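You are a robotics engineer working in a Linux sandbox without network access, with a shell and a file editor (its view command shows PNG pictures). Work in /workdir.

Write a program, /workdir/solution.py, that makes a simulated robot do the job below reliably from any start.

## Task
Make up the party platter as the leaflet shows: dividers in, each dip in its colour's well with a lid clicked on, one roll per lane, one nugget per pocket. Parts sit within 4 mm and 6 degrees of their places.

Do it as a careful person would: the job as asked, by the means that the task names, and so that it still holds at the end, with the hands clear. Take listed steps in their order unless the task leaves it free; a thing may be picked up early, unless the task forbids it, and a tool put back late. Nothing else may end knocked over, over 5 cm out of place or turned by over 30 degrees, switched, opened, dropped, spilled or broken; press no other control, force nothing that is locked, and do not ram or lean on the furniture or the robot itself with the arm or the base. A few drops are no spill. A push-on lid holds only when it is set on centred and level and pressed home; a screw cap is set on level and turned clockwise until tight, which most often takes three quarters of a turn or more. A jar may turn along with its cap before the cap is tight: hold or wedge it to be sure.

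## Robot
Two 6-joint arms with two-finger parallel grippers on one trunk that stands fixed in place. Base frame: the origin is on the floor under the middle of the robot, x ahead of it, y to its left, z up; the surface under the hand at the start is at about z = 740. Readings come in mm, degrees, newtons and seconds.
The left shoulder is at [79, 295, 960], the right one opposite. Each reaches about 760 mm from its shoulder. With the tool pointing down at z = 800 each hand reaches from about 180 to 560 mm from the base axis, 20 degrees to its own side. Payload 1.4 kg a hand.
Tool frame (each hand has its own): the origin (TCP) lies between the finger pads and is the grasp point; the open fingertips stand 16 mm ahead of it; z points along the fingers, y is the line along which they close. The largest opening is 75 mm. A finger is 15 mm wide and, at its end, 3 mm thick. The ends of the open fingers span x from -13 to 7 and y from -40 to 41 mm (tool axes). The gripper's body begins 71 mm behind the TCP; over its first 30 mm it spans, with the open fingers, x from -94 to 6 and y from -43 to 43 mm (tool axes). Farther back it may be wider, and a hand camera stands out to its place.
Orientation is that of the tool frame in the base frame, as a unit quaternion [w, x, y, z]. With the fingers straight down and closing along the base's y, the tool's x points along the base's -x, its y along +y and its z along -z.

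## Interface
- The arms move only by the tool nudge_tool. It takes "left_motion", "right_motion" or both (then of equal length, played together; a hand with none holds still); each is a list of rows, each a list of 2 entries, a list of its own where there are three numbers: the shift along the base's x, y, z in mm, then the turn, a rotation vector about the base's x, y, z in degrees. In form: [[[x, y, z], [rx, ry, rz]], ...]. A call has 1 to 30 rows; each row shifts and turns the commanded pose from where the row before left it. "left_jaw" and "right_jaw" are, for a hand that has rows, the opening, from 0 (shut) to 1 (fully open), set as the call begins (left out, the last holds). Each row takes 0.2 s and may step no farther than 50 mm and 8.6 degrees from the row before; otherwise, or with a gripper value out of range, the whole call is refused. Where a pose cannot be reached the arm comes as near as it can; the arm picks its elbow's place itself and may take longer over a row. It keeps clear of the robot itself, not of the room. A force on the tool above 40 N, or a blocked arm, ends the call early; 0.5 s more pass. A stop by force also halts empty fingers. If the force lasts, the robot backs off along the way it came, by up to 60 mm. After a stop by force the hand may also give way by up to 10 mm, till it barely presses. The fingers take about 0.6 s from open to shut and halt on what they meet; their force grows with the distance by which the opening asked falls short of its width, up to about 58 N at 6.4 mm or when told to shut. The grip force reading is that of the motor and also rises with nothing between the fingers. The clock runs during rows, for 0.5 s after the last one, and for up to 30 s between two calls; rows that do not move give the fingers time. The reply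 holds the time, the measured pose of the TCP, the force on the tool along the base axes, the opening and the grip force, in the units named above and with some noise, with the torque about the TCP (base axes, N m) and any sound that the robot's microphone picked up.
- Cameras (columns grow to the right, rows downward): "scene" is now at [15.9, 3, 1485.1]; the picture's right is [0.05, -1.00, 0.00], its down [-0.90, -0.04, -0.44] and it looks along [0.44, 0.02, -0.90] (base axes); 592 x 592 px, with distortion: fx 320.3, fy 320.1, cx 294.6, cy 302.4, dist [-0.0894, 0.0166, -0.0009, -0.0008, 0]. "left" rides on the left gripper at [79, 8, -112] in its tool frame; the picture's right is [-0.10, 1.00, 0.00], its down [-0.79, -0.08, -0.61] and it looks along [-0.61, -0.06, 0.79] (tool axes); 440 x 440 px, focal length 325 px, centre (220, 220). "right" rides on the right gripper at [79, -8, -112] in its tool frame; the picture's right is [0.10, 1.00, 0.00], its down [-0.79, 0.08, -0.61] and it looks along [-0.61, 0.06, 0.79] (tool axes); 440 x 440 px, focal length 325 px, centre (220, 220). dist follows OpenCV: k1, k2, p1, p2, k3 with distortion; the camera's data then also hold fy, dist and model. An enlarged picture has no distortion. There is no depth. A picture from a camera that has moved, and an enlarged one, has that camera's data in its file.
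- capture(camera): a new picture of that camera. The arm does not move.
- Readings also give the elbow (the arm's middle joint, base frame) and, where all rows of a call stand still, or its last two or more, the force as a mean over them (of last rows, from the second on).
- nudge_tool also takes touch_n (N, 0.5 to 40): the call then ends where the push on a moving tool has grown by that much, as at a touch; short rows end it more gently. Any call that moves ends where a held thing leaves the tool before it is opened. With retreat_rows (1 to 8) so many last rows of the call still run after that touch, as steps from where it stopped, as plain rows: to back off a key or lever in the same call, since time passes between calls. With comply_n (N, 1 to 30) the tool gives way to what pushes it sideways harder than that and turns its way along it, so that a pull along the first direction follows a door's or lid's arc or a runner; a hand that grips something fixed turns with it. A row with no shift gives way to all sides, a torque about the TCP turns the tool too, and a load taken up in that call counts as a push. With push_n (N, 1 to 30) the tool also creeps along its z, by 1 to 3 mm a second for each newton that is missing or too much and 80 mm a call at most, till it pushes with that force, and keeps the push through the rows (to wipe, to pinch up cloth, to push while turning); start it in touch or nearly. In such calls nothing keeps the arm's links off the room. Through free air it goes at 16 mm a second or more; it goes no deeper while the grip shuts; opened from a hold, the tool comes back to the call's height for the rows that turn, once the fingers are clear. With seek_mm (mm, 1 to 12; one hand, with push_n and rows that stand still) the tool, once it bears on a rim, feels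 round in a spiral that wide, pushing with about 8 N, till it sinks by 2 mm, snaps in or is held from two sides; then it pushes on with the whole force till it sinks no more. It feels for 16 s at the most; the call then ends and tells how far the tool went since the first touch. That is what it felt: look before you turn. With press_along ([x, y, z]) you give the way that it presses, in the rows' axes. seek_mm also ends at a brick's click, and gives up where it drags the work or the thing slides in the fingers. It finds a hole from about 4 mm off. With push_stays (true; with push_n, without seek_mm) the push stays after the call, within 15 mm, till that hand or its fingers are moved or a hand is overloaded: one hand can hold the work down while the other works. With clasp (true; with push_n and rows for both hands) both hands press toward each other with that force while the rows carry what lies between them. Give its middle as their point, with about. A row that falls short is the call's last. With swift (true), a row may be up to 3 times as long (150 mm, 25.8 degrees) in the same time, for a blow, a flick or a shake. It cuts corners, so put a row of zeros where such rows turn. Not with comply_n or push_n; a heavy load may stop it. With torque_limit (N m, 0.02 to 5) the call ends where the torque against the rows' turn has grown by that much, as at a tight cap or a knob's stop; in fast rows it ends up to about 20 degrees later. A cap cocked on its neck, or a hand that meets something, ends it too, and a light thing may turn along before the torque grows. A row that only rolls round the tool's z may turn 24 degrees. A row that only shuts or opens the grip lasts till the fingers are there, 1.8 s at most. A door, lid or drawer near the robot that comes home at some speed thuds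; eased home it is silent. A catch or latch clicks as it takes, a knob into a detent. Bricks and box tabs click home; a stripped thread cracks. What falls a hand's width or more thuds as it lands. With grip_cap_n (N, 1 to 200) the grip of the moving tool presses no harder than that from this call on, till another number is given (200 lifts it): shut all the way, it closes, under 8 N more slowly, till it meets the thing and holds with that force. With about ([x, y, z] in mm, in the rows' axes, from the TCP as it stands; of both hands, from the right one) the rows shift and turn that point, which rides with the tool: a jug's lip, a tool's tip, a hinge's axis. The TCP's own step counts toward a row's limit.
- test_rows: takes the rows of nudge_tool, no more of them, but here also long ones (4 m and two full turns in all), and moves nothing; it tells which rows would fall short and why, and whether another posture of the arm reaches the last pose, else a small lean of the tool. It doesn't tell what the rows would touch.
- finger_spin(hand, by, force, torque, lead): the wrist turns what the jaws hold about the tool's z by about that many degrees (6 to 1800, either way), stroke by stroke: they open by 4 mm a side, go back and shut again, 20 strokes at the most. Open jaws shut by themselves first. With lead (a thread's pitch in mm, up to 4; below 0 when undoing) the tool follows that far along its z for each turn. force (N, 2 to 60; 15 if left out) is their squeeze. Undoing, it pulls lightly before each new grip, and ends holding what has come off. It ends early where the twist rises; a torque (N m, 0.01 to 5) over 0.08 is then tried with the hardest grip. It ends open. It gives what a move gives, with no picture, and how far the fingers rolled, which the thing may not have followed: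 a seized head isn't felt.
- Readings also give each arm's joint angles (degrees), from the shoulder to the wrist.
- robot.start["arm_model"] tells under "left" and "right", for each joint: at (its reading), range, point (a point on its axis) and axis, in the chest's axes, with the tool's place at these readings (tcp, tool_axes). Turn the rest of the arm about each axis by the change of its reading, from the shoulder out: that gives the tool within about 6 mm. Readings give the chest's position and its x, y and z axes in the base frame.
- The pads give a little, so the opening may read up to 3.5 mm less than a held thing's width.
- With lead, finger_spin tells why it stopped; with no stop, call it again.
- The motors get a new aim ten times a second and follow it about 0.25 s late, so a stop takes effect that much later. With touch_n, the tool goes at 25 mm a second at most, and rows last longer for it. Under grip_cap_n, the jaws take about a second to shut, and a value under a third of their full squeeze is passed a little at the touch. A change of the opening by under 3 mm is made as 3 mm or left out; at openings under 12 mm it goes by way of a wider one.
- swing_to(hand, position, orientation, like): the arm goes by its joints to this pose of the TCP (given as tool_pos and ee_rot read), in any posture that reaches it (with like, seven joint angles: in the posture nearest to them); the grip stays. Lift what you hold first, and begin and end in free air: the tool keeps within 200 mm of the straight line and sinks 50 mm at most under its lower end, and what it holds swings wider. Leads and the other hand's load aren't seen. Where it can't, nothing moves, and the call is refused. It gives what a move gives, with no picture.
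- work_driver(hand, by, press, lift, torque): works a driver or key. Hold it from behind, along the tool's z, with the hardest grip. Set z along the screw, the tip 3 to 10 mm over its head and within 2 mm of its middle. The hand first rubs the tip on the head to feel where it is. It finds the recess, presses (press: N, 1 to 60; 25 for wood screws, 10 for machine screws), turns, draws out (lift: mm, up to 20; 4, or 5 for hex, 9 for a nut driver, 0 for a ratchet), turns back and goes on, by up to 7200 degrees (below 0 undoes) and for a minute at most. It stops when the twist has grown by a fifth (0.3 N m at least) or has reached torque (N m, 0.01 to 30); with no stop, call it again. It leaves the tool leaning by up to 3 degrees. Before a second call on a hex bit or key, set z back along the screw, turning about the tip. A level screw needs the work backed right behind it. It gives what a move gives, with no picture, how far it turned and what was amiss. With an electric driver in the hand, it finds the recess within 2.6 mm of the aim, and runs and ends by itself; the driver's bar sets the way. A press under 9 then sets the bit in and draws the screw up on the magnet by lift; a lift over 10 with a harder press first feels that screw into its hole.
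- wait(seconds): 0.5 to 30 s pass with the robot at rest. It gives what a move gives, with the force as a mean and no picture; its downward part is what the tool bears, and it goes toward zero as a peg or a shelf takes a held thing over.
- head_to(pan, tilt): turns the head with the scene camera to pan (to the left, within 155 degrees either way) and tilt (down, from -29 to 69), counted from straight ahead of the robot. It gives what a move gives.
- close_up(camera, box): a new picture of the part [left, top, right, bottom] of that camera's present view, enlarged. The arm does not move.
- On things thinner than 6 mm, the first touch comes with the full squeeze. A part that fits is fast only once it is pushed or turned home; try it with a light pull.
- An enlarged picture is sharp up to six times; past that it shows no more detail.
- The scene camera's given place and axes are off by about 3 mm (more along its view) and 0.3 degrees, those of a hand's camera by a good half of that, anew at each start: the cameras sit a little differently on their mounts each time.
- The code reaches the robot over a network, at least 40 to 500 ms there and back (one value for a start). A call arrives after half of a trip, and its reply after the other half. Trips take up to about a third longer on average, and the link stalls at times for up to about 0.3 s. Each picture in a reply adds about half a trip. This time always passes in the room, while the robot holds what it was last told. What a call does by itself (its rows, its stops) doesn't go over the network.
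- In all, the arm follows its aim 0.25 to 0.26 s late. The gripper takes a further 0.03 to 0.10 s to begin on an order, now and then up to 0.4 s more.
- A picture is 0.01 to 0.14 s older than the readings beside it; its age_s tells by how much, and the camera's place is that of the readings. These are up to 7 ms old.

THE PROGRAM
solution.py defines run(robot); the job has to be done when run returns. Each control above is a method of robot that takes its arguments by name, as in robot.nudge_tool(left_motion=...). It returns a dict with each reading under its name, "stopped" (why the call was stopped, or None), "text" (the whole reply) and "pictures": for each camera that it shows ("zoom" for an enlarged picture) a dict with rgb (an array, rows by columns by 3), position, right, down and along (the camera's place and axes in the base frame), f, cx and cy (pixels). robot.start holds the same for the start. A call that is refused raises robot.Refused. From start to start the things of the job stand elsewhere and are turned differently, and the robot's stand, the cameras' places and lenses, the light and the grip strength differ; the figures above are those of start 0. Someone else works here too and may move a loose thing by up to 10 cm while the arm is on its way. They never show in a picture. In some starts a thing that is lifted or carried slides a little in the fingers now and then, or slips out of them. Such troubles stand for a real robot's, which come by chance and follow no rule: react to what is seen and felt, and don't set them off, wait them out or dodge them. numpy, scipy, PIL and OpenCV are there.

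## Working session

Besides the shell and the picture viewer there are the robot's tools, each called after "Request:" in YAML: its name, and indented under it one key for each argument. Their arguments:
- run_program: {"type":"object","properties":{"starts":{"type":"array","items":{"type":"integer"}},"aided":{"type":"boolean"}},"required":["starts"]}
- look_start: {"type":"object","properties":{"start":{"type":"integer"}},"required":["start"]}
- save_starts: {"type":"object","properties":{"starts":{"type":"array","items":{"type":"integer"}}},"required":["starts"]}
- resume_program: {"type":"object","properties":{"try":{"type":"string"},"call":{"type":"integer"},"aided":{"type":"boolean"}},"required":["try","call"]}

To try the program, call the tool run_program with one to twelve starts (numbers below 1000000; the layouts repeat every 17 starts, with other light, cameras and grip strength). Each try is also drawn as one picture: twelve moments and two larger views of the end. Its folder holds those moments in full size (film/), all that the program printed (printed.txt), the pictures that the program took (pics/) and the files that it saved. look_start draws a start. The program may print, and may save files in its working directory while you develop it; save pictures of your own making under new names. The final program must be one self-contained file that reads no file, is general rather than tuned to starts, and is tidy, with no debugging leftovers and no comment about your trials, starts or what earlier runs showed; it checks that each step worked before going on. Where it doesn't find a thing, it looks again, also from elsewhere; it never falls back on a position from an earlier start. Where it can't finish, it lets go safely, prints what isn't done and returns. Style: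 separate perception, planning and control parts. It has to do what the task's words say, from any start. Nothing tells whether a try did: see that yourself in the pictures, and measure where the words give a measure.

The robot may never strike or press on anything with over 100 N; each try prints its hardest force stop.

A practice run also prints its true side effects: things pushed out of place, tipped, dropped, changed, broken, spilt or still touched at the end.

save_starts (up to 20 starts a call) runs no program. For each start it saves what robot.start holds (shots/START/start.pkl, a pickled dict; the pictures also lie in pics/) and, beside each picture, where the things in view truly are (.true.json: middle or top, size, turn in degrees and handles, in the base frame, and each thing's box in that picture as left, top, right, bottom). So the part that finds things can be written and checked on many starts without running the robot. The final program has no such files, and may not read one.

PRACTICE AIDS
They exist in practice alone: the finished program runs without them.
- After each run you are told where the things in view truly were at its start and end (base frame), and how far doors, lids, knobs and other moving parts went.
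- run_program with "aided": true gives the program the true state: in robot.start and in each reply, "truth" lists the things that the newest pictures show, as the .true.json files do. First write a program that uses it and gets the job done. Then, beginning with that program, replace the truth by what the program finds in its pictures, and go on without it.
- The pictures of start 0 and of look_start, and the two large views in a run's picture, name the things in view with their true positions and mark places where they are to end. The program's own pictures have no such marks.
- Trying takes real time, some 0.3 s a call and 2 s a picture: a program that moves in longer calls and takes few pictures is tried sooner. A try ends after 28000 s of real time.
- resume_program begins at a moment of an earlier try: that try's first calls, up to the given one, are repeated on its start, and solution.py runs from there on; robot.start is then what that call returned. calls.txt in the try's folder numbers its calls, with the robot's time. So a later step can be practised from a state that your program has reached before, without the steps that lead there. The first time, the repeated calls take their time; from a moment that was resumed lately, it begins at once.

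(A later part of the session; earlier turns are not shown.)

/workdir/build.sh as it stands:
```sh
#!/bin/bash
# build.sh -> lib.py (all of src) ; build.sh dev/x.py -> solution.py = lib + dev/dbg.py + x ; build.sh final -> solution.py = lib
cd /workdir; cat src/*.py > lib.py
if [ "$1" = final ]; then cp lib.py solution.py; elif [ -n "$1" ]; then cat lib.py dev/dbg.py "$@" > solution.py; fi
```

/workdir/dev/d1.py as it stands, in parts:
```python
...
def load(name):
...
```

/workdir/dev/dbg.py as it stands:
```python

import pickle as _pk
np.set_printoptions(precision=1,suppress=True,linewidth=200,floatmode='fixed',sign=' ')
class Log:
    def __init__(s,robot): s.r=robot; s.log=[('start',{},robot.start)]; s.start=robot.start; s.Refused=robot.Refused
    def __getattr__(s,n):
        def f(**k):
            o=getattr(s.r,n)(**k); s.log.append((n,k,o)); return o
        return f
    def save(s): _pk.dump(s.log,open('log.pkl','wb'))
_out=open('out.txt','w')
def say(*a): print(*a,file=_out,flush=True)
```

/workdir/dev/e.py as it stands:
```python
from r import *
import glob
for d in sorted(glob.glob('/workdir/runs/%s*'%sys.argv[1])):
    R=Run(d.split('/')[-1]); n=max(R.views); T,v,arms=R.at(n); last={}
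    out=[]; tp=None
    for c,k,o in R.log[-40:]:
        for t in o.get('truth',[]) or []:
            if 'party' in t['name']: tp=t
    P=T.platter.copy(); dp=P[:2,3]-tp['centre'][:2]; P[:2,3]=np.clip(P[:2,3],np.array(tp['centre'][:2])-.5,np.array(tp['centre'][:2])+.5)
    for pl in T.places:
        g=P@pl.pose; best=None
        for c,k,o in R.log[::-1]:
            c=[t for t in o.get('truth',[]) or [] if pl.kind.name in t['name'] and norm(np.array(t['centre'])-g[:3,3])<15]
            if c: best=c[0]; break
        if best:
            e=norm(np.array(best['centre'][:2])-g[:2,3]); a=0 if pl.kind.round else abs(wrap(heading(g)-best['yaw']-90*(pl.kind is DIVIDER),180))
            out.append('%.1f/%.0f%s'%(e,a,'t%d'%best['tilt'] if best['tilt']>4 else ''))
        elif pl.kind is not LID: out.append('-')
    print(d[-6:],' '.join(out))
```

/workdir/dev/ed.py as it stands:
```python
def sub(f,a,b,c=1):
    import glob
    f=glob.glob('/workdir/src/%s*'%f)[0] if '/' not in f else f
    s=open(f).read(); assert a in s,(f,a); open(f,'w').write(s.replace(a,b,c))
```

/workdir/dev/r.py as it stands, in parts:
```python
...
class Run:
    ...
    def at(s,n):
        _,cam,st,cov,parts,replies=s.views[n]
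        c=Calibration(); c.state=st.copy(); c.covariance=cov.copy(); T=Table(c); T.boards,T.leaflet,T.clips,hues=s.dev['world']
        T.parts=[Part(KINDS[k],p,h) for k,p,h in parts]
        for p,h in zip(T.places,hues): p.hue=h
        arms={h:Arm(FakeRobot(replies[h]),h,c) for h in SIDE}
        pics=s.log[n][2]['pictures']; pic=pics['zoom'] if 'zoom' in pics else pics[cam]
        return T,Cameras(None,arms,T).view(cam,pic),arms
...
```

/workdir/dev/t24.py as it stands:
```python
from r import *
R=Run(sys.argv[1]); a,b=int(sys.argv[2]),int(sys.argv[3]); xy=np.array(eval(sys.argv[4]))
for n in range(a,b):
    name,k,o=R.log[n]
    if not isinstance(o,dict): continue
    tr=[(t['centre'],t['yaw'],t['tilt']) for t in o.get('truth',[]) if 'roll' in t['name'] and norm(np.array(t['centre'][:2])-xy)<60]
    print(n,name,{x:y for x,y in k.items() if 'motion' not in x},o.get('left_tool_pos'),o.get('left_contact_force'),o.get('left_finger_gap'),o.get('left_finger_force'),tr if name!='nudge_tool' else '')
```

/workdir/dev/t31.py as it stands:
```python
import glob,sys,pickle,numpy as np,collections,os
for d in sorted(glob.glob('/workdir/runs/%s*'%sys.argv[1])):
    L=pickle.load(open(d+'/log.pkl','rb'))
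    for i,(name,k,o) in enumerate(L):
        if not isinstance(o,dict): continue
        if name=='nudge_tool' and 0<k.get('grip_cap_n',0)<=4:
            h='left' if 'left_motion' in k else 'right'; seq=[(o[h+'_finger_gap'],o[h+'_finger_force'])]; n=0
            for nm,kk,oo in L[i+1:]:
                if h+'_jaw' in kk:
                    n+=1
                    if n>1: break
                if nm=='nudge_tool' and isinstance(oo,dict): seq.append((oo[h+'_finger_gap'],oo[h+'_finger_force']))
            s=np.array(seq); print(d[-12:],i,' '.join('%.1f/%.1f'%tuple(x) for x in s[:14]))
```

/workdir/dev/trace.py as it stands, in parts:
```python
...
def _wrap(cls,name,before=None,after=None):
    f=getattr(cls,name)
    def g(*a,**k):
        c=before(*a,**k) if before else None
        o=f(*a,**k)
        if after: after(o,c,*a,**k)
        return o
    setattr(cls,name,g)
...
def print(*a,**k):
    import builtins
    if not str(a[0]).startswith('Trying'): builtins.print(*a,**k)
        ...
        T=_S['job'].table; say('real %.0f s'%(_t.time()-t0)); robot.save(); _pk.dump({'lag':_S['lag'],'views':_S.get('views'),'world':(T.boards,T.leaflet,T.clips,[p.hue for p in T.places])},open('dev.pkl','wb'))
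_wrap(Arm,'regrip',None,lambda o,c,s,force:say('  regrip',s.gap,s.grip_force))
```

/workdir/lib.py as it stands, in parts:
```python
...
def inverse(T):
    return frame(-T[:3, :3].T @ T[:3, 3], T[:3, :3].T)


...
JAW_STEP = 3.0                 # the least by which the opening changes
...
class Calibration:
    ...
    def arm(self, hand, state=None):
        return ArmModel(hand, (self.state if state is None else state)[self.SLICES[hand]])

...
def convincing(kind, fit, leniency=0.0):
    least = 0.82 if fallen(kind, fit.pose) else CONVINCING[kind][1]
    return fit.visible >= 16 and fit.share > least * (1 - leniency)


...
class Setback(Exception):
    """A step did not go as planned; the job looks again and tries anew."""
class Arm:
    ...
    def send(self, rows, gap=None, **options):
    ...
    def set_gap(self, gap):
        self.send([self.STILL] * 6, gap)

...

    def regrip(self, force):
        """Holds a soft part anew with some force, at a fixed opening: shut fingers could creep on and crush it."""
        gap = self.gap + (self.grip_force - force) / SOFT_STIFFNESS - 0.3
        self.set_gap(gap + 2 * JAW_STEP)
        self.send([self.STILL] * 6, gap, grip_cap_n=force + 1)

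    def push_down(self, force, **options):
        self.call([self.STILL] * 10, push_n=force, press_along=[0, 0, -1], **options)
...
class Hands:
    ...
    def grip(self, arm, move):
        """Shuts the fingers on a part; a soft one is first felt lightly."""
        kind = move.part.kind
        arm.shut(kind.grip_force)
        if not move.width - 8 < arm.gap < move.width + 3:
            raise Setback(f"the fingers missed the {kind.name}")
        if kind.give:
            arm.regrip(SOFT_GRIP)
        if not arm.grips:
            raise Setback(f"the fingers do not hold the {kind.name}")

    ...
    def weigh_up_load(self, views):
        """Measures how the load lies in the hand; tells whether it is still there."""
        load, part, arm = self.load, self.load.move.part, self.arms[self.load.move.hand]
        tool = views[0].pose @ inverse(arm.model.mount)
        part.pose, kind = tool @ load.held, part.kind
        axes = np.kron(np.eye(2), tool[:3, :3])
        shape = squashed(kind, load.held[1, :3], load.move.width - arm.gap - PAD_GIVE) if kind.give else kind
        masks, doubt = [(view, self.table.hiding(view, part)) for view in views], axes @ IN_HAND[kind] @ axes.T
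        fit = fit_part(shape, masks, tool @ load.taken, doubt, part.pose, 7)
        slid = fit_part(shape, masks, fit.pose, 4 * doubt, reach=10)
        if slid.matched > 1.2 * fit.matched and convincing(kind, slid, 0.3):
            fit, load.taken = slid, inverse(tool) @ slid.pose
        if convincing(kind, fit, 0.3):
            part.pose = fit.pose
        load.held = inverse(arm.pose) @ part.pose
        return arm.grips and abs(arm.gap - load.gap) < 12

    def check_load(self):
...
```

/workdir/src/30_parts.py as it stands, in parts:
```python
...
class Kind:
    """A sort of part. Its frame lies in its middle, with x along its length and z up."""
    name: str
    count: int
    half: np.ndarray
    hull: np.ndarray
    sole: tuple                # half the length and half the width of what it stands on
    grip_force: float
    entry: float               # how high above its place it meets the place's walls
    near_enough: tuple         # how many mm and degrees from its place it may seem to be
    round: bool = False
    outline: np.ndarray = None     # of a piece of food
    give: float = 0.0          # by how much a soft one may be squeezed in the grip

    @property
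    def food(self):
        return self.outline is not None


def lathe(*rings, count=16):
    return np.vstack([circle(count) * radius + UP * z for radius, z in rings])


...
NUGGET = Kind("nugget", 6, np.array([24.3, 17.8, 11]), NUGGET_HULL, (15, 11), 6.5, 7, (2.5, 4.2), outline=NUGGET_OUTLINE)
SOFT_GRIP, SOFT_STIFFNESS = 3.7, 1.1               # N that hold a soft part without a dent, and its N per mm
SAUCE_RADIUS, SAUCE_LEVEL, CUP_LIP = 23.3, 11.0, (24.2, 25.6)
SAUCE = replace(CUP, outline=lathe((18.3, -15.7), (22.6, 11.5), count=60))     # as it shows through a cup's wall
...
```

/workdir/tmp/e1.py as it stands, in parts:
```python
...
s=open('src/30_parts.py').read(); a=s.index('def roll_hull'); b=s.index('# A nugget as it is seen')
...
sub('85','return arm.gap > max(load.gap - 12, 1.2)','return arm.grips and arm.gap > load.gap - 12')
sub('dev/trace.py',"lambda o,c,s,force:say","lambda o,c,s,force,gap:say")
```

```bash
cd /workdir; grep -h "shut\|regrip\|SETBACK\|gap short" runs/050_start168/out.txt | cut -c1-130 | head -24; cd dev; python3 t24.py 050_start168 40 50 "(374,509)" | cut -c1-200;  python3 t24.py 050_start178 40 52 "(374,509)" | cut -c1-200
```

```text
  shut 25.4 1.6
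#48 SETBACK the left arm was stopped: stopped in row 4 (left hand): the held thing left the tool; the commanded pose is now the me
  shut 21.4 5.8
#67 SETBACK the left arm was stopped: stopped in row 3 (left hand): the held thing left the tool; the commanded pose is now the me
  shut 22.3 3.8
#86 SETBACK the left arm was stopped: stopped in row 4 (left hand): the held thing left the tool; the commanded pose is now the me
  shut 17.4 4.5
#103 SETBACK the fingers missed the roll (63, 125)
  shut 23.2 4.1
#121 SETBACK the left arm was stopped: stopped in row 5 (left hand): the held thing left the tool; the commanded pose is now the m
  shut 20.1 5.0
#138 SETBACK the fingers missed the roll (125, 125)
  shut 25.7 1.8
#157 SETBACK the left arm was stopped: stopped in row 5 (left hand): the held thing left the tool; the commanded pose is now the m
  shut 18.9 4.8
#174 SETBACK the fingers missed the roll (64, 125)
  shut 23.2 5.8
#193 SETBACK the left arm was stopped: stopped in row 3 (left hand): the held thing left the tool; the commanded pose is now the m
  shut 19.8 5.4
#210 SETBACK the fingers missed the roll (118, 120)
#217 SETBACK the roll is not where it was (23, 89)
#223 SETBACK the roll is not where it was (31, 125)
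#230 SETBACK the roll is not where it was (44, 129)
#237 SETBACK the roll is not where it was (28, 124)
40 nudge_tool {} [412.6, 301.9, 789.0] [-1.5, -0.1, 0.3] 44.0 0.1 
41 nudge_tool {} [412.2, 301.4, 782.8] [-0.5, -0.4, 1.9] 44.0 0.1 
42 nudge_tool {} [414.0, 302.6, 779.4] [-0.5, -0.3, -0.4] 44.0 0.2 
43 nudge_tool {} [412.3, 301.2, 774.3] [-1.3, -0.2, 0.4] 44.0 0.0 
44 nudge_tool {} [414.4, 301.8, 771.5] [-1.0, 0.0, 0.2] 44.0 0.0 
45 nudge_tool {'grip_cap_n': 2.5, 'left_jaw': 0.0} [414.8, 301.3, 771.5] [0.3, 0.4, 0.0] 25.4 1.6 
46 nudge_tool {'left_jaw': 0.3892121212121212} [414.8, 301.6, 771.5] [0.1, -0.7, 0.2] 29.4 0.0 
47 nudge_tool {'grip_cap_n': 4.7, 'left_jaw': 0.30921212121212116} [414.7, 301.5, 771.4] [-1.0, 0.5, 0.0] 22.9 5.1 
48 nudge_tool {'left_jaw': 0.5845922910461195} [414.5, 301.8, 771.3] [0.5, 1.2, -1.5] 43.7 0.0 
49 nudge_tool {} [408.6, 301.0, 816.6] [-0.6, -0.9, -0.7] 43.7 0.1 
40 nudge_tool {} [367.4, 405.3, 785.1] [-0.8, 0.1, 1.2] 44.1 0.0 
41 nudge_tool {} [368.2, 404.8, 779.7] [0.2, -0.2, 0.7] 44.1 0.1 
42 nudge_tool {} [367.1, 405.0, 776.6] [0.6, 0.5, 0.4] 44.1 0.1 
43 nudge_tool {'grip_cap_n': 2.5, 'left_jaw': 0.0} [366.4, 404.9, 775.5] [-0.7, -0.5, 1.0] 23.4 5.0 
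44 nudge_tool {'left_jaw': 0.4037575757575757} [366.4, 404.9, 775.4] [-0.3, 0.7, 0.8] 30.4 0.2 
45 nudge_tool {'grip_cap_n': 4.7, 'left_jaw': 0.3237575757575757} [366.3, 404.9, 775.4] [0.1, -0.5, 0.4] 24.2 4.5 
46 nudge_tool {'left_jaw': 0.5866666666666668} [366.3, 404.9, 775.5] [-0.7, 0.0, 0.7] 44.1 0.1 
47 nudge_tool {} [366.1, 405.0, 820.3] [-0.2, -0.4, -0.3] 44.1 0.1 
48 nudge_tool {} [269.2, 460.9, 1044.3] [1.3, 0.0, -0.4] 44.1 0.0 
49 close_up {'camera': 'scene', 'box': [213, 231, 376, 394]} None None None None [([375.0, 492.0, 753.0], 0.0, 24)]
50 close_up {'camera': 'scene', 'box': [38, 178, 266, 406]} None None None None [([375.0, 492.0, 753.0], 0.0, 24)]
51 close_up {'camera': 'scene', 'box': [350, 221, 560, 431]} None None None None [([375.0, 492.0, 753.0], 0.0, 24)]
```

```bash
cd /workdir; python3 - <<'EOF'
import sys; sys.path[:0]=['dev']
from ed import *
sub('80','''    def regrip(self, force):
        """Holds a soft part anew with some force, at a fixed opening: shut fingers could creep on and crush it."""
        gap = self.gap + (self.grip_force - force) / SOFT_STIFFNESS - 0.3
        self.set_gap(gap + 2 * JAW_STEP)
        self.send([self.STILL] * 6, gap, grip_cap_n=force + 1)

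''','')
sub('80','''    @property
    def grip_force(self):
        return float(self.reply[self.hand + "_finger_force"])

    @property
    def grips(self):
        return self.gap > 1.2 and self.grip_force > 0.5
''','''    @property
    def grips(self):
        return self.gap > 1.2 and self.reply[self.hand + "_finger_force"] > 0.45
''')
sub('85','''        """Shuts the fingers on a part; a soft one is first felt lightly."""
''','''        """Shuts the fingers on a part. On a soft one they then keep their opening, lest they creep on and crush it."""
''')
sub('85','''            arm.regrip(SOFT_GRIP)
''','''            arm.set_gap(arm.gap - 0.3)
''')
sub('30','''SOFT_GRIP, SOFT_STIFFNESS = 3.7, 1.1               # N that hold a soft part without a dent, and its N per mm
''','')
sub('dev/trace.py',"_wrap(Arm,'regrip',None,lambda o,c,s,force:say('  regrip',s.gap,s.grip_force))\n",'')
EOF
./build.sh; diff -r tmp/src_049 src; python3 - <<'EOF'
# distribution of force readings while holding rolls vs. empty
import glob,pickle,numpy as np,collections
held=[];empty=[]
for d in sorted(glob.glob('/workdir/runs/04[489]*')):
    L=pickle.load(open(d+'/log.pkl','rb')); st={'left':None,'right':None}
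    for i,(name,k,o) in enumerate(L):
        if name!='nudge_tool': continue
        h='left' if 'left_motion' in k else 'right'
        if k.get('grip_cap_n',0): st[h]=k['grip_cap_n']
        elif h+'_jaw' in k and k[h+'_jaw']*75>27: st[h]=0
        g,f=o[h+'_finger_gap'],o[h+'_finger_force']
        if st[h] and st[h]<4 and 20<g<27: held.append(f)
        if st[h]==0 and g>27: empty.append(f)
print(len(held),np.sort(held)[:50]); print(len(empty),np.sort(empty)[-40:])
EOF
```

```text
diff -r tmp/src_049/80_arm.py src/80_arm.py
42c42
<         return self.gap > 1.2
---
>         return self.gap > 1.2 and self.reply[self.hand + "_finger_force"] > 0.45
diff -r tmp/src_049/85_handling.py src/85_handling.py
145c145
<         """Shuts the fingers. A soft part that is held off its middle would swing out of too light a grip."""
---
>         """Shuts the fingers on a part. On a soft one they then keep their opening, lest they creep on and crush it."""
148,152c148,153
<         if kind.give and abs(apply(move.grip, [0, 0, FINGER_TIP - 5])[0]) > 8:
<             for more in (0.3, 0.6):
<                 if arm.gap > 2 * kind.half[1] - kind.give + 0.3:
<                     arm.set_gap(move.pick_gap)
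<                     arm.shut(kind.grip_force + more)
---
>         if not move.width - 8 < arm.gap < move.width + 3:
>             raise Setback(f"the fingers missed the {kind.name}")
>         if kind.give:
>             arm.set_gap(arm.gap - 0.3)
>         if not arm.grips:
>             raise Setback(f"the fingers do not hold the {kind.name}")
166,167d166
<             if not (arm.grips and move.width - 8 < arm.gap < move.width + 3):
<                 raise Setback(f"the fingers missed the {kind.name}")
1551 [0.  0.  0.  0.  0.  0.  0.  0.1 0.1 0.1 0.1 0.8 1.  1.  1.  1.  1.1 1.1
 1.1 1.1 1.2 1.2 1.2 1.2 1.2 1.3 1.3 1.3 1.3 1.3 1.3 1.3 1.4 1.4 1.4 1.4
 1.4 1.4 1.4 1.4 1.4 1.4 1.4 1.5 1.5 1.5 1.5 1.5 1.5 1.5]
3760 [0.2 0.2 0.2 0.2 0.2 0.2 0.2 0.2 0.2 0.2 0.2 0.2 0.2 0.2 0.2 0.2 0.2 0.2
 0.2 0.2 0.2 0.2 0.2 0.2 0.2 0.2 0.2 0.2 0.2 0.2 0.2 0.2 0.2 0.3 0.3 0.3
 0.3 0.3 0.3 0.3]
```

```bash
cd /workdir; python3 - <<'EOF'
import sys; sys.path[:0]=['dev']
from ed import *
sub('80','''        return self.gap > 1.2 and self.reply[self.hand + "_finger_force"] > 0.45
''','''        return self.gap > 1.2

    @property
    def squeezes(self):
        return self.reply[self.hand + "_finger_force"] > 0.45
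''')
sub('85','''        if not move.width - 8 < arm.gap < move.width + 3:
            raise Setback(f"the fingers missed the {kind.name}")
        if kind.give:
            arm.set_gap(arm.gap - 0.3)
        if not arm.grips:
''','''        if not (arm.grips and move.width - 8 < arm.gap < move.width + 3):
            raise Setback(f"the fingers missed the {kind.name}")
        if kind.give:
            arm.set_gap(arm.gap - 0.3)
        if not arm.squeezes:
''')
sub('85','''        if convincing(kind, fit, 0.3):
            part.pose = fit.pose
        load.held = inverse(arm.pose) @ part.pose
        return arm.grips and abs(arm.gap - load.gap) < 12
''','''        seen = convincing(kind, fit, 0.3)
        if seen:
            part.pose = fit.pose
        load.held = inverse(arm.pose) @ part.pose
        return arm.grips and abs(arm.gap - load.gap) < 12 and (seen or arm.squeezes)
''')
EOF
./build.sh dev/trace.py; python3 -c "
for s in range(306,323): print(s,s%17,end=' | ')"
```

```text
306 0 | 307 1 | 308 2 | 309 3 | 310 4 | 311 5 | 312 6 | 313 7 | 314 8 | 315 9 | 316 10 | 317 11 | 318 12 | 319 13 | 320 14 | 321 15 | 322 16 | 
```

Request:
run_program:
  starts: [306,314,319,310,307,315,311,321,308]
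  aided: true

```text
start 306: the program ran to its end; ended at 1168 s after 463 calls; force stops 0; side effects: none; picture: runs/051_start306/film.png
truly, at the start (base frame, mm): party platter middle [350.0, -16.0, 755.0], turned -90.0 degrees; platter divider middle [345.0, -393.0, 767.0], turned -90.0 degrees; platter divider middle [345.0, -439.0, 767.0], turned -90.0 degrees; golden spring roll middle [177.0, 400.0, 760.0], turned 90.0 degrees; golden spring roll middle [239.0, 393.0, 760.0], turned 90.0 degrees; golden spring roll middle [316.0, 351.0, 760.0], turned -89.0 degrees; golden spring roll middle [374.0, 357.0, 760.0], turned -93.0 degrees; golden spring roll middle [432.0, 351.0, 760.0], turned -88.0 degrees; golden spring roll middle [490.0, 357.0, 760.0], turned -91.0 degrees; golden nugget middle [217.0, 282.0, 759.0], turned -3.0 degrees; golden nugget middle [254.0, 195.0, 759.0], turned -100.0 degrees; golden nugget middle [316.0, 220.0, 759.0], turned 92.0 degrees; golden nugget middle [374.0, 228.0, 759.0], turned -87.0 degrees; golden nugget middle [626.0, 238.0, 751.0], turned -133.0 degrees; golden nugget middle [490.0, 228.0, 759.0], turned -94.0 degrees; chilli dip cup middle [335.0, -239.0, 764.0], turned -90.0 degrees
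truly, at the end (base frame, mm): party platter middle [350.0, -16.0, 755.0], turned -90.0 degrees; platter divider middle [351.0, -58.0, 765.0], turned -90.0 degrees; platter divider middle [351.0, 26.0, 765.0], turned -90.0 degrees; golden spring roll middle [187.0, 400.0, 760.0], turned 85.0 degrees; golden spring roll middle [406.0, 91.0, 758.0], turned 90.0 degrees; golden spring roll middle [369.0, 89.0, 758.0], turned -90.0 degrees; golden spring roll middle [290.0, 89.0, 758.0], turned -91.0 degrees; golden spring roll middle [329.0, 89.0, 758.0], turned -90.0 degrees; golden spring roll middle [448.0, 90.0, 758.0], turned -91.0 degrees; golden nugget middle [217.0, 282.0, 759.0], turned -3.0 degrees; golden nugget middle [254.0, 195.0, 759.0], turned -100.0 degrees; golden nugget middle [316.0, 220.0, 759.0], turned 92.0 degrees; golden nugget middle [374.0, 228.0, 759.0], turned -87.0 degrees; golden nugget middle [626.0, 238.0, 751.0], turned -133.0 degrees; golden nugget middle [490.0, 228.0, 759.0], turned -94.0 degrees; chilli dip cup middle [272.0, -17.0, 762.0], turned -95.0 degrees
Giving up: the left arm finds no free way
Not done: roll 6
Not done: nugget 1
Not done: nugget 2
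Not done: nugget 3
Not done: nugget 4
Not done: nugget 5
Not done: nugget 6

start 314: the program ran to its end; ended at 2185 s after 1023 calls; force stops 0; side effects: none; picture: runs/051_start314/film.png
truly, at the start (base frame, mm): party platter middle [400.0, 34.0, 755.0], turned -90.0 degrees; platter divider middle [395.0, -343.0, 767.0], turned -90.0 degrees; platter divider middle [395.0, -389.0, 767.0], turned -90.0 degrees; golden spring roll middle [250.0, 401.0, 760.0], turned -87.0 degrees; golden spring roll middle [308.0, 407.0, 760.0], turned -92.0 degrees; golden spring roll middle [366.0, 401.0, 760.0], turned -89.0 degrees; golden spring roll middle [375.0, 492.0, 753.0], turned 0.0 degrees; golden spring roll middle [493.0, 469.0, 760.0], turned 85.0 degrees; golden spring roll middle [582.0, 425.0, 753.0], turned -90.0 degrees; golden nugget middle [250.0, 270.0, 759.0], turned -85.0 degrees; golden nugget middle [308.0, 278.0, 759.0], turned -96.0 degrees; golden nugget middle [366.0, 270.0, 759.0], turned 92.0 degrees; golden nugget middle [429.0, 381.0, 759.0], turned 159.0 degrees; golden nugget middle [633.0, 299.0, 751.0], turned -97.0 degrees; golden nugget middle [562.0, 306.0, 759.0], turned 83.0 degrees; chilli dip cup middle [385.0, -189.0, 764.0], turned -90.0 degrees
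truly, at the end (base frame, mm): party platter middle [400.0, 34.0, 755.0], turned -90.0 degrees; platter divider middle [400.0, -8.0, 765.0], turned -90.0 degrees; platter divider middle [399.0, 76.0, 765.0], turned -90.0 degrees; golden spring roll middle [459.0, 139.0, 758.0], turned -90.0 degrees; golden spring roll middle [418.0, 140.0, 758.0], turned -91.0 degrees; golden spring roll middle [498.0, 140.0, 758.0], turned -90.0 degrees; golden spring roll middle [342.0, 138.0, 758.0], turned -91.0 degrees; golden spring roll middle [382.0, 139.0, 758.0], turned 90.0 degrees; golden spring roll middle [301.0, 141.0, 758.0], turned 88.0 degrees; golden nugget middle [480.0, -44.0, 757.0], turned -4.0 degrees; golden nugget middle [401.0, -102.0, 757.0], turned -177.0 degrees; golden nugget middle [401.0, -44.0, 757.0], turned -178.0 degrees; golden nugget middle [478.0, -101.0, 757.0], turned -179.0 degrees; golden nugget middle [323.0, -44.0, 757.0], turned -1.0 degrees; golden nugget middle [321.0, -103.0, 757.0], turned -1.0 degrees; chilli dip cup middle [322.0, 33.0, 762.0], turned -89.0 degrees
The platter is made up.

start 319: the program ran to its end; ended at 1847 s after 771 calls; force stops 0; side effects: none; picture: runs/051_start319/film.png
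truly, at the start (base frame, mm): party platter middle [417.0, 22.0, 755.0], turned -89.0 degrees; platter divider middle [394.0, -361.0, 767.0], turned -90.0 degrees; platter divider middle [394.0, -407.0, 767.0], turned -90.0 degrees; golden spring roll middle [225.0, 450.0, 760.0], turned -84.0 degrees; golden spring roll middle [291.0, 421.0, 760.0], turned -91.0 degrees; golden spring roll middle [349.0, 416.0, 760.0], turned -88.0 degrees; golden spring roll middle [407.0, 423.0, 760.0], turned -92.0 degrees; golden spring roll middle [465.0, 418.0, 760.0], turned -87.0 degrees; golden spring roll middle [570.0, 487.0, 752.0], turned 106.0 degrees; golden nugget middle [217.0, 322.0, 759.0], turned 99.0 degrees; golden nugget middle [289.0, 271.0, 759.0], turned 15.0 degrees; golden nugget middle [351.0, 285.0, 759.0], turned 93.0 degrees; golden nugget middle [409.0, 294.0, 759.0], turned -86.0 degrees; golden nugget middle [600.0, 342.0, 751.0], turned 116.0 degrees; golden nugget middle [526.0, 389.0, 759.0], turned -91.0 degrees; chilli dip cup middle [383.0, -207.0, 764.0], turned -90.0 degrees
truly, at the end (base frame, mm): party platter middle [417.0, 22.0, 755.0], turned -89.0 degrees; platter divider middle [416.0, 64.0, 765.0], turned -89.0 degrees; platter divider middle [417.0, -20.0, 765.0], turned -89.0 degrees; golden spring roll middle [356.0, 127.0, 758.0], turned -89.0 degrees; golden spring roll middle [396.0, 127.0, 758.0], turned -89.0 degrees; golden spring roll middle [514.0, 129.0, 758.0], turned -90.0 degrees; golden spring roll middle [434.0, 128.0, 758.0], turned -90.0 degrees; golden spring roll middle [475.0, 128.0, 758.0], turned -89.0 degrees; golden spring roll middle [317.0, 125.0, 758.0], turned 91.0 degrees; golden nugget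 middle [418.0, -55.0, 757.0], turned -179.0 degrees; golden nugget middle [499.0, -113.0, 757.0], turned -4.0 degrees; golden nugget middle [420.0, -116.0, 757.0], turned 178.0 degrees; golden nugget middle [342.0, -114.0, 757.0], turned 1.0 degrees; golden nugget middle [342.0, -57.0, 757.0], turned -1.0 degrees; golden nugget middle [497.0, -55.0, 757.0], turned -177.0 degrees; chilli dip cup middle [339.0, 21.0, 762.0], turned -89.0 degrees
The platter is made up.

start 310: the program ran to its end; ended at 1640 s after 712 calls; force stops 0; side effects: none; picture: runs/051_start310/film.png
truly, at the start (base frame, mm): party platter middle [317.0, 20.0, 755.0], turned -88.0 degrees; platter divider middle [339.0, -377.0, 767.0], turned -89.0 degrees; platter divider middle [340.0, -423.0, 767.0], turned -89.0 degrees; golden spring roll middle [189.0, 436.0, 760.0], turned -85.0 degrees; golden spring roll middle [246.0, 444.0, 760.0], turned -90.0 degrees; golden spring roll middle [305.0, 440.0, 760.0], turned -87.0 degrees; golden spring roll middle [362.0, 448.0, 760.0], turned -91.0 degrees; golden spring roll middle [421.0, 443.0, 760.0], turned -86.0 degrees; golden spring roll middle [531.0, 478.0, 756.0], turned 137.0 degrees; golden nugget middle [193.0, 305.0, 759.0], turned -83.0 degrees; golden nugget middle [251.0, 315.0, 759.0], turned -94.0 degrees; golden nugget middle [309.0, 309.0, 759.0], turned 94.0 degrees; golden nugget middle [367.0, 319.0, 759.0], turned -85.0 degrees; golden nugget middle [425.0, 313.0, 759.0], turned 88.0 degrees; golden nugget middle [479.0, 354.0, 759.0], turned 97.0 degrees; chilli dip cup middle [327.0, -223.0, 764.0], turned -89.0 degrees
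truly, at the end (base frame, mm): party platter middle [317.0, 20.0, 755.0], turned -88.0 degrees; platter divider middle [318.0, -22.0, 765.0], turned -88.0 degrees; platter divider middle [315.0, 62.0, 765.0], turned -88.0 degrees; golden spring roll middle [215.0, 122.0, 758.0], turned -88.0 degrees; golden spring roll middle [291.0, 124.0, 758.0], turned 92.0 degrees; golden spring roll middle [371.0, 128.0, 758.0], turned -87.0 degrees; golden spring roll middle [331.0, 126.0, 758.0], turned -88.0 degrees; golden spring roll middle [409.0, 129.0, 758.0], turned -88.0 degrees; golden spring roll middle [254.0, 123.0, 758.0], turned 93.0 degrees; golden nugget middle [243.0, -62.0, 757.0], turned 2.0 degrees; golden nugget middle [322.0, -117.0, 757.0], turned -178.0 degrees; golden nugget middle [320.0, -60.0, 757.0], turned -176.0 degrees; golden nugget middle [399.0, -54.0, 757.0], turned 3.0 degrees; golden nugget middle [244.0, -119.0, 757.0], turned 1.0 degrees; golden nugget middle [402.0, -113.0, 757.0], turned -180.0 degrees; chilli dip cup middle [239.0, 16.0, 762.0], turned -87.0 degrees
The platter is made up.

start 307: the program ran to its end; ended at 1645 s after 755 calls; force stops 0; side effects: none; picture: runs/051_start307/film.png
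truly, at the start (base frame, mm): party platter middle [409.0, -13.0, 755.0], turned -90.0 degrees; platter divider middle [445.0, -393.0, 767.0], turned -90.0 degrees; platter divider middle [445.0, -439.0, 767.0], turned -90.0 degrees; golden spring roll middle [294.0, 422.0, 760.0], turned 90.0 degrees; golden spring roll middle [342.0, 377.0, 760.0], turned -91.0 degrees; golden spring roll middle [400.0, 372.0, 760.0], turned -88.0 degrees; golden spring roll middle [458.0, 380.0, 760.0], turned -92.0 degrees; golden spring roll middle [516.0, 375.0, 760.0], turned -87.0 degrees; golden spring roll middle [595.0, 431.0, 760.0], turned 0.0 degrees; golden nugget middle [287.0, 238.0, 759.0], turned -84.0 degrees; golden nugget middle [401.0, 244.0, 759.0], turned -124.0 degrees; golden nugget middle [584.0, 375.0, 759.0], turned 2.0 degrees; golden nugget middle [461.0, 251.0, 759.0], turned -86.0 degrees; golden nugget middle [548.0, 245.0, 759.0], turned 143.0 degrees; golden nugget middle [753.0, 226.0, 751.0], turned 60.0 degrees; mustard dip cup middle [563.0, -241.0, 764.0], turned 57.0 degrees
truly, at the end (base frame, mm): party platter middle [409.0, -13.0, 755.0], turned -90.0 degrees; platter divider middle [408.0, 29.0, 765.0], turned -90.0 degrees; platter divider middle [408.0, -56.0, 765.0], turned -90.0 degrees; golden spring roll middle [507.0, 92.0, 758.0], turned 89.0 degrees; golden spring roll middle [467.0, 93.0, 758.0], turned -90.0 degrees; golden spring roll middle [388.0, 92.0, 758.0], turned -90.0 degrees; golden spring roll middle [428.0, 92.0, 758.0], turned -91.0 degrees; golden spring roll middle [349.0, 92.0, 758.0], turned -91.0 degrees; golden spring roll middle [310.0, 92.0, 758.0], turned -90.0 degrees; golden nugget middle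 [485.0, -151.0, 757.0], turned 177.0 degrees; golden nugget middle [329.0, -149.0, 757.0], turned 179.0 degrees; golden nugget middle [409.0, -150.0, 757.0], turned -1.0 degrees; golden nugget middle [409.0, -93.0, 757.0], turned -1.0 degrees; golden nugget middle [488.0, -93.0, 757.0], turned 178.0 degrees; golden nugget middle [331.0, -92.0, 757.0], turned 0.0 degrees; chilli dip cup middle [331.0, -14.0, 762.0], turned -151.0 degrees
The platter is made up.

start 315: the program ran to its end; ended at 1949 s after 829 calls; force stops 0; side effects: none; picture: runs/051_start315/film.png
truly, at the start (base frame, mm): party platter middle [400.0, -16.0, 755.0], turned -90.0 degrees; platter divider middle [389.0, -405.0, 767.0], turned -88.0 degrees; platter divider middle [391.0, -451.0, 767.0], turned -88.0 degrees; golden spring roll middle [299.0, 443.0, 752.0], turned -1.0 degrees; golden spring roll middle [304.0, 357.0, 760.0], turned -92.0 degrees; golden spring roll middle [362.0, 351.0, 760.0], turned -89.0 degrees; golden spring roll middle [420.0, 357.0, 760.0], turned -93.0 degrees; golden spring roll middle [478.0, 351.0, 760.0], turned -88.0 degrees; golden spring roll middle [536.0, 357.0, 760.0], turned -91.0 degrees; golden nugget middle [237.0, 309.0, 759.0], turned 138.0 degrees; golden nugget middle [294.0, 236.0, 759.0], turned -1.0 degrees; golden nugget middle [362.0, 220.0, 759.0], turned 92.0 degrees; golden nugget middle [420.0, 228.0, 759.0], turned -87.0 degrees; golden nugget middle [564.0, 242.0, 759.0], turned -162.0 degrees; golden nugget middle [768.0, 246.0, 751.0], turned 137.0 degrees; chilli dip cup middle [373.0, -252.0, 764.0], turned -88.0 degrees
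truly, at the end (base frame, mm): party platter middle [400.0, -16.0, 755.0], turned -90.0 degrees; platter divider middle [400.0, -58.0, 765.0], turned -90.0 degrees; platter divider middle [401.0, 26.0, 765.0], turned -90.0 degrees; golden spring roll middle [301.0, 90.0, 758.0], turned -90.0 degrees; golden spring roll middle [420.0, 90.0, 758.0], turned -91.0 degrees; golden spring roll middle [500.0, 89.0, 758.0], turned -91.0 degrees; golden spring roll middle [341.0, 90.0, 758.0], turned -90.0 degrees; golden spring roll middle [381.0, 89.0, 758.0], turned -90.0 degrees; golden spring roll middle [459.0, 90.0, 758.0], turned -90.0 degrees; golden nugget middle [400.0, -95.0, 757.0], turned 2.0 degrees; golden nugget middle [479.0, -95.0, 757.0], turned -2.0 degrees; golden nugget middle [479.0, -151.0, 757.0], turned -3.0 degrees; golden nugget middle [323.0, -151.0, 757.0], turned 0.0 degrees; golden nugget middle [402.0, -152.0, 757.0], turned -176.0 degrees; golden nugget middle [321.0, -94.0, 757.0], turned -179.0 degrees; chilli dip cup middle [322.0, -17.0, 762.0], turned -88.0 degrees
The platter is made up.

start 311: the program ran to its end; ended at 2046 s after 846 calls; force stops 0; side effects: none; picture: runs/051_start311/film.png
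truly, at the start (base frame, mm): party platter middle [342.0, 49.0, 755.0], turned -89.0 degrees; platter divider middle [345.0, -343.0, 767.0], turned -90.0 degrees; platter divider middle [345.0, -389.0, 767.0], turned -90.0 degrees; golden spring roll middle [179.0, 472.0, 760.0], turned 108.0 degrees; golden spring roll middle [241.0, 430.0, 760.0], turned -88.0 degrees; golden spring roll middle [299.0, 428.0, 760.0], turned -85.0 degrees; golden spring roll middle [356.0, 438.0, 760.0], turned -89.0 degrees; golden spring roll middle [415.0, 435.0, 760.0], turned -84.0 degrees; golden spring roll middle [531.0, 482.0, 752.0], turned 119.0 degrees; golden nugget middle [191.0, 290.0, 759.0], turned -81.0 degrees; golden nugget middle [249.0, 302.0, 759.0], turned -92.0 degrees; golden nugget middle [307.0, 297.0, 759.0], turned 96.0 degrees; golden nugget middle [365.0, 309.0, 759.0], turned -83.0 degrees; golden nugget middle [472.0, 347.0, 759.0], turned -7.0 degrees; golden nugget middle [563.0, 337.0, 751.0], turned 159.0 degrees; chilli dip cup middle [335.0, -189.0, 764.0], turned -90.0 degrees
truly, at the end (base frame, mm): party platter middle [342.0, 49.0, 755.0], turned -89.0 degrees; platter divider middle [341.0, 91.0, 765.0], turned -89.0 degrees; platter divider middle [342.0, 7.0, 765.0], turned -89.0 degrees; golden spring roll middle [242.0, 152.0, 758.0], turned 90.0 degrees; golden spring roll middle [321.0, 153.0, 758.0], turned -89.0 degrees; golden spring roll middle [399.0, 155.0, 758.0], turned -89.0 degrees; golden spring roll middle [359.0, 155.0, 758.0], turned -90.0 degrees; golden spring roll middle [438.0, 156.0, 758.0], turned -90.0 degrees; golden spring roll middle [281.0, 153.0, 758.0], turned 91.0 degrees; golden nugget middle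 [266.0, -30.0, 757.0], turned -2.0 degrees; golden nugget middle [343.0, -30.0, 757.0], turned -177.0 degrees; golden nugget middle [346.0, -88.0, 757.0], turned -178.0 degrees; golden nugget middle [265.0, -88.0, 757.0], turned 0.0 degrees; golden nugget middle [423.0, -86.0, 757.0], turned 0.0 degrees; golden nugget middle [422.0, -29.0, 757.0], turned -180.0 degrees; chilli dip cup middle [263.0, 47.0, 762.0], turned -88.0 degrees
The platter is made up.

start 321: the program ran to its end; ended at 1908 s after 875 calls; force stops 0; side effects: none; picture: runs/051_start321/film.png
truly, at the start (base frame, mm): party platter middle [450.0, -66.0, 755.0], turned -90.0 degrees; platter divider middle [430.0, -460.0, 767.0], turned -88.0 degrees; platter divider middle [432.0, -506.0, 767.0], turned -88.0 degrees; golden spring roll middle [300.0, 301.0, 760.0], turned -87.0 degrees; golden spring roll middle [358.0, 307.0, 760.0], turned -92.0 degrees; golden spring roll middle [416.0, 301.0, 760.0], turned -89.0 degrees; golden spring roll middle [474.0, 307.0, 760.0], turned -93.0 degrees; golden spring roll middle [532.0, 301.0, 760.0], turned -88.0 degrees; golden spring roll middle [590.0, 307.0, 760.0], turned -91.0 degrees; golden nugget middle [296.0, 156.0, 759.0], turned -96.0 degrees; golden nugget middle [358.0, 178.0, 759.0], turned -96.0 degrees; golden nugget middle [416.0, 170.0, 759.0], turned 92.0 degrees; golden nugget middle [474.0, 178.0, 759.0], turned -87.0 degrees; golden nugget middle [554.0, 203.0, 759.0], turned -66.0 degrees; golden nugget middle [683.0, 249.0, 751.0], turned -34.0 degrees; chilli dip cup middle [413.0, -306.0, 764.0], turned -88.0 degrees
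truly, at the end (base frame, mm): party platter middle [450.0, -66.0, 755.0], turned -90.0 degrees; platter divider middle [450.0, -24.0, 765.0], turned -90.0 degrees; platter divider middle [451.0, -108.0, 765.0], turned -90.0 degrees; golden spring roll middle [391.0, 40.0, 758.0], turned -90.0 degrees; golden spring roll middle [509.0, 41.0, 758.0], turned -90.0 degrees; golden spring roll middle [550.0, 40.0, 758.0], turned -91.0 degrees; golden spring roll middle [428.0, 41.0, 758.0], turned -90.0 degrees; golden spring roll middle [470.0, 38.0, 758.0], turned -89.0 degrees; golden spring roll middle [352.0, 39.0, 758.0], turned -90.0 degrees; golden nugget middle [530.0, -202.0, 757.0], turned -178.0 degrees; golden nugget middle [452.0, -201.0, 757.0], turned -177.0 degrees; golden nugget middle [374.0, -201.0, 757.0], turned 1.0 degrees; golden nugget middle [528.0, -142.0, 757.0], turned -178.0 degrees; golden nugget middle [373.0, -144.0, 757.0], turned -3.0 degrees; golden nugget middle [452.0, -143.0, 757.0], turned 0.0 degrees; chilli dip cup middle [373.0, -66.0, 762.0], turned -86.0 degrees
The platter is made up.

start 308: the program ran to its end; ended at 1552 s after 755 calls; force stops 0; side effects: none; picture: runs/051_start308/film.png
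truly, at the start (base frame, mm): party platter middle [350.0, 34.0, 755.0], turned -90.0 degrees; platter divider middle [345.0, -343.0, 767.0], turned -90.0 degrees; platter divider middle [345.0, -389.0, 767.0], turned -90.0 degrees; golden spring roll middle [200.0, 401.0, 760.0], turned -87.0 degrees; golden spring roll middle [258.0, 407.0, 760.0], turned -92.0 degrees; golden spring roll middle [316.0, 401.0, 760.0], turned -89.0 degrees; golden spring roll middle [374.0, 407.0, 760.0], turned -93.0 degrees; golden spring roll middle [434.0, 466.0, 760.0], turned -78.0 degrees; golden spring roll middle [494.0, 471.0, 760.0], turned -86.0 degrees; golden nugget middle [200.0, 270.0, 759.0], turned -85.0 degrees; golden nugget middle [258.0, 278.0, 759.0], turned -96.0 degrees; golden nugget middle [316.0, 270.0, 759.0], turned 92.0 degrees; golden nugget middle [374.0, 278.0, 759.0], turned -87.0 degrees; golden nugget middle [462.0, 269.0, 759.0], turned 19.0 degrees; golden nugget middle [628.0, 313.0, 751.0], turned 85.0 degrees; chilli dip cup middle [335.0, -189.0, 764.0], turned -90.0 degrees
truly, at the end (base frame, mm): party platter middle [350.0, 34.0, 755.0], turned -90.0 degrees; platter divider middle [349.0, 77.0, 765.0], turned -90.0 degrees; platter divider middle [349.0, -8.0, 765.0], turned -90.0 degrees; golden spring roll middle [251.0, 140.0, 758.0], turned -90.0 degrees; golden spring roll middle [291.0, 140.0, 758.0], turned -90.0 degrees; golden spring roll middle [447.0, 141.0, 758.0], turned -91.0 degrees; golden spring roll middle [370.0, 140.0, 758.0], turned -90.0 degrees; golden spring roll middle [330.0, 139.0, 758.0], turned -90.0 degrees; golden spring roll middle [407.0, 141.0, 758.0], turned -90.0 degrees; golden nugget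 middle [348.0, -43.0, 757.0], turned -180.0 degrees; golden nugget middle [351.0, -102.0, 757.0], turned 179.0 degrees; golden nugget middle [429.0, -43.0, 757.0], turned 180.0 degrees; golden nugget middle [272.0, -102.0, 757.0], turned -1.0 degrees; golden nugget middle [429.0, -101.0, 757.0], turned -2.0 degrees; golden nugget middle [272.0, -44.0, 757.0], turned -2.0 degrees; chilli dip cup middle [272.0, 34.0, 762.0], turned -91.0 degrees
The platter is made up.
```

```bash
cd /workdir; grep -n "MOVE l roll(17" runs/051_start306/out.txt; sed -n '/MOVE l roll(17/,$p' runs/051_start306/out.txt | cut -c1-190 | head -24; cd dev; python3 e.py 051 | cut -c1-260; grep -c SETBACK ../runs/051_*/out.txt | xargs; grep -h SETBACK ../runs/051_start3{07,08,1?,21}/out.txt | cut -c1-150
```

```text
107:#426 t1057 MOVE l roll(175,399)->(211,399)* c11.2 y180 t0 l-51 a0 g0/0/0
109:#428 t1064 MOVE l roll(174,401)->(234,403)* c14.3 y180 t0 l-51 a0 g0/0/0
116:#447 t1117 MOVE l roll(179,400)->(239,397)* c8.6 y0 t0 l46 a0 g0/0/0
118:#449 t1125 MOVE l roll(178,400)->(238,395)* c9.5 y180 t15 l-51 a2 g0/0/0
#426 t1057 MOVE l roll(175,399)->(211,399)* c11.2 y180 t0 l-51 a0 g0/0/0
  seen #428 [-1.3  1.4  0.1 -2.3 -3.5  2.7] (123, 125) ERR [-2.4  1.3 -0.6] yaw 2 tilt 2
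#428 t1064 MOVE l roll(174,401)->(234,403)* c14.3 y180 t0 l-51 a0 g0/0/0
  seen #430 [-1.7 -1.0 -0.6 -1.4  2.9  0.7] (121, 125) ERR [-4.1  0.4 -1.2] yaw 3 tilt 2
  down #438 8 miss [ 0.1  0.2  0.1  0.1 -0.2 -0.1] 
#441 SETBACK the left arm was stopped: out of reach (121, 125)
  gone #445 [('roll', array([ 230.4,  403.6,  758.8]))]
#445 survey [2, 3, 3, 5, 6]
#447 look left [ 195.0  365.7  755.0] True
#447 t1117 MOVE l roll(179,400)->(239,397)* c8.6 y0 t0 l46 a0 g0/0/0
  seen #449 [-0.8  0.2  0.5  1.7 -4.8 -1.3] (110, 110) ERR [-2.5 -0.8  0.1] yaw -1 tilt 0
#449 t1125 MOVE l roll(178,400)->(238,395)* c9.5 y180 t15 l-51 a2 g0/0/0
  seen #452 [-0.3 -0.3 -0.4 -2.5  4.8  2.0] (117, 122) ERR [-2.8 -1.1 -0.3] yaw 1 tilt 0
  down #460 8 miss [-0.1  0.1  0.1 -0.2 -0.1 -0.0] 
#463 SETBACK the left arm was stopped: out of reach (117, 122)
#463 SETBACK the left arm finds no free way (117, 122)
#463 SETBACK the left arm finds no free way (117, 122)
#463 SETBACK the left arm finds no free way (117, 122)
#463 SETBACK the left arm finds no free way (117, 122)
#463 SETBACK the left arm finds no free way (117, 122)
#463 SETBACK the left arm finds no free way (117, 122)
#463 SETBACK the left arm finds no free way (117, 122)
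#463 SETBACK the left arm finds no free way (117, 122)
#463 SETBACK the left arm finds no free way (117, 122)
art306 1.2/0 1.4/0 - - 0.4/0 0.5/1 3.2/0 0.7/0 1.1/0 0.7/1 - - - - - - -
art307 0.5/0 0.6/0 - - 0.6/0 0.6/1 0.7/0 0.5/1 0.8/0 0.5/1 0.5/0 2.3/3 0.6/1 1.8/1 2.1/2 1.6/1 0.6/0
art308 1.8/0 1.7/0 - - 0.7/0 2.5/1 2.9/0 0.5/0 0.8/0 0.6/0 0.9/0 1.6/2 0.7/1 0.7/1 1.6/0 2.9/0 0.7/2
art310 0.5/0 0.4/0 - - 0.9/0 2.0/0 0.6/1 1.2/0 1.9/0 1.1/1 1.4/0 1.8/2 1.3/0 0.4/1 1.3/1 2.2/2 1.4/0
art311 0.4/0 0.8/0 - - 0.5/0 0.7/1 1.0/0 0.1/1 1.9/0 0.9/0 1.4/1 0.8/1 1.8/1 1.6/1 1.6/1 0.7/2 1.2/3
art314 1.4/0 1.1/0 - - 0.6/0 1.0/0 0.8/0 2.1/1 1.5/0 1.6/1 1.8/2 1.5/1 0.5/3 1.8/1 1.4/4 0.6/2 0.7/1
art315 0.8/0 0.6/0 - - 0.8/0 1.5/1 0.3/0 0.2/1 1.0/0 0.2/0 0.6/0 1.3/3 1.7/4 1.4/0 1.1/2 0.9/2 1.3/1
art319 0.2/0 0.7/0 - - 0.6/0 0.7/1 1.2/0 0.6/1 1.0/0 0.4/0 1.3/0 2.1/5 2.1/3 1.9/0 1.0/2 1.2/0 2.1/2
art321 0.6/0 1.1/0 - - 0.6/0 1.0/1 1.8/0 1.5/1 3.3/0 0.6/0 0.6/0 1.8/2 2.3/3 2.2/1 2.6/2 2.2/0 0.7/3
../runs/051_start306/out.txt:29 ../runs/051_start307/out.txt:0 ../runs/051_start308/out.txt:1 ../runs/051_start310/out.txt:1 ../runs/051_start311/out.txt:1 ../runs/051_start314/out.txt:2 ../runs/051_start315/out.txt:0 ../runs/051_start319/out.txt:0 ../runs/051_start321/out.txt:1
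#358 SETBACK the left arm was stopped: stopped in row 4 (left hand): the held thing left the tool; the commanded pose is now the measured one (120, 12
#424 SETBACK the left arm was stopped: stopped in row 30 (left hand): the held thing left the tool; the commanded pose is now the measured one (116, 1
#111 SETBACK the dip is not where it was (4, 62)
#503 SETBACK the left arm was stopped: stopped in row 18 (left hand): the held thing left the tool; the commanded pose is now the measured one (114, 1
#554 SETBACK the left arm was stopped: stopped in row 4 (left hand): the held thing left the tool; the commanded pose is now the measured one (45, 52)
#177 SETBACK the fingers missed the dip (67, 74)
```

```bash
cd /workdir; for r in 308 310 314; do grep -B5 "SETBACK.*held thing" runs/051_start$r/out.txt | grep "MOVE\|shut\|SETBACK" | cut -c1-120; done; cd dev; python3 t31.py 051 | awk '{ if ($0 ~ /\/0\.[0-4]/) print }' | cut -c1-150; python3 - <<'EOF'
from r import *
np.set_printoptions(precision=1,suppress=True,linewidth=200)
R=Run('051_start306')
for n in list(range(437,443))+list(range(459,464)):
    name,k,o=R.log[n]
    if name=='nudge_tool': print(n,len(k['left_motion']),o['left_tool_pos'],o['left_joint angles'],o['left_contact_force'],o['text'][:330] if 'out of reach' in o['text'] else '')
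T,v,arms=R.at(452); print(T.calibration.arm('left').offsets)
for l in R.dev['lag']:
    if l[-1] in (440,462,439,461): print(l[-1],l[1],l[2][-1],l[3])
EOF
```

```text
#344 t723 MOVE l roll(495,469)->(410,139) c1.3 y180 t0 l0 a0 g28/44/33
  shut 23.6 5.0
#358 SETBACK the left arm was stopped: stopped in row 4 (left hand): the held thing left the tool; the commanded pose is
#410 t949 MOVE l roll(529,476)->(253,123) c4.1 y180 t20 l6 a4 g28/43/33
  shut 23.2 5.3
#424 SETBACK the left arm was stopped: stopped in row 30 (left hand): the held thing left the tool; the commanded pose i
#489 t1035 MOVE l roll(374,508)->(341,139) c1.4 y0 t0 l0 a0 g28/44/37
  shut 25.7 2.1
#503 SETBACK the left arm was stopped: stopped in row 18 (left hand): the held thing left the tool; the commanded pose i
#528 t1134 MOVE l roll(389,216)->(341,139) c1.2 y180 t0 l0 a0 g28/44/37
  shut 23.3 5.3
#554 SETBACK the left arm was stopped: stopped in row 4 (left hand): the held thing left the tool; the commanded pose is
051_start314 500 25.7/2.1 25.7/2.0 25.7/1.2 25.3/0.0 25.3/0.1 25.3/0.1
437 4 [169.9, 405.0, 783.8] [-16.1, 39.6, 0.0, 126.5, 63.5, 99.6, -101.4] [0.0, -0.3, -0.2] 
438 4 [167.3, 404.9, 781.3] [-16.2, 39.7, 0.0, 127.4, 62.4, 99.9, -101.6] [1.6, -0.2, 1.1] 
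439 30 [221.4, 409.0, 780.1] [-13.8, 45.9, 0.0, 112.9, 70.7, 98.4, -100.4] [-1.5, 0.3, 0.2] 
440 6 [228.8, 409.0, 781.1] [-13.5, 46.6, 0.0, 110.8, 72.0, 98.2, -100.2] [-2.1, -0.4, 0.8] 
441 30 [282.1, 406.9, 825.6] [-11.2, 47.2, 0.0, 94.8, 87.3, 96.5, -98.7] [-1.2, 0.3, -0.1] t: 1101.6
left_tool_pos: [282.1, 406.9, 825.6]
left_ee_rot: [-0.281, 0.645, 0.639, -0.311]
left_contact_force: [-1.2, 0.3, -0.1]
left_ft_torque: [0.03, -0.05, -0.03]
left_finger_gap: 0.0
left_finger_force: 0.0
left_joint angles: [-11.2, 47.2, 0.0, 94.8, 87.3, 96.5, -98.7]
left_elbow: [270.0, 341.1, 1139.1]
left hand out of reach
442 28 [267.8, 460.2, 1044.3] [-37.8, -8.6, 0.0, 97.6, 71.7, 89.6, 0.1] [0.8, 0.7, 0.9] 
459 4 [171.7, 407.0, 781.9] [-21.8, 42.3, 0.0, 121.8, 68.0, 95.3, -105.5] [-0.1, 0.0, 0.3] 
460 4 [169.1, 406.7, 779.8] [-22.1, 42.4, 0.0, 122.6, 67.2, 95.5, -106.1] [0.3, -2.0, 0.6] 
461 30 [221.9, 402.0, 779.1] [-17.5, 47.9, 0.0, 109.2, 74.7, 92.1, -103.5] [-0.9, -0.2, 0.1] 
462 6 [229.1, 401.2, 779.5] [-16.9, 48.8, 0.0, 107.2, 75.9, 91.6, -103.2] [-1.2, -0.1, 0.4] 
463 30 [270.6, 396.8, 813.4] [-14.3, 49.1, 0.0, 95.1, 87.6, 89.5, -101.6] [-1.5, 0.7, 0.1] t: 1168.2
left_tool_pos: [270.6, 396.8, 813.4]
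left_ee_rot: [-0.228, 0.619, 0.652, -0.372]
left_contact_force: [-1.5, 0.7, 0.1]
left_ft_torque: [0.04, -0.02, -0.07]
left_finger_gap: 0.0
left_finger_force: 13.8
left_joint angles: [-14.3, 49.1, 0.0, 95.1, 87.6, 89.5, -101.6]
left_elbow: [273.0, 354.0, 1133.0]
left hand out of reac
[-0.3  0.1 -0.1  1.2 -1.2  0.6]
440 [ -16.2   39.7  127.4   62.4   99.9 -101.6] [-13.5  47.0 110.5  72.4  97.6 -99.9] [ -13.5   46.6  110.8   72.0   98.2 -100.2]
462 [ -22.1   42.4  122.6   67.2   95.5 -106.1] [ -17.1   49.1  106.8   76.3   91.5 -103.0] [ -16.9   48.7  107.2   76.0   91.6 -103.2]
```

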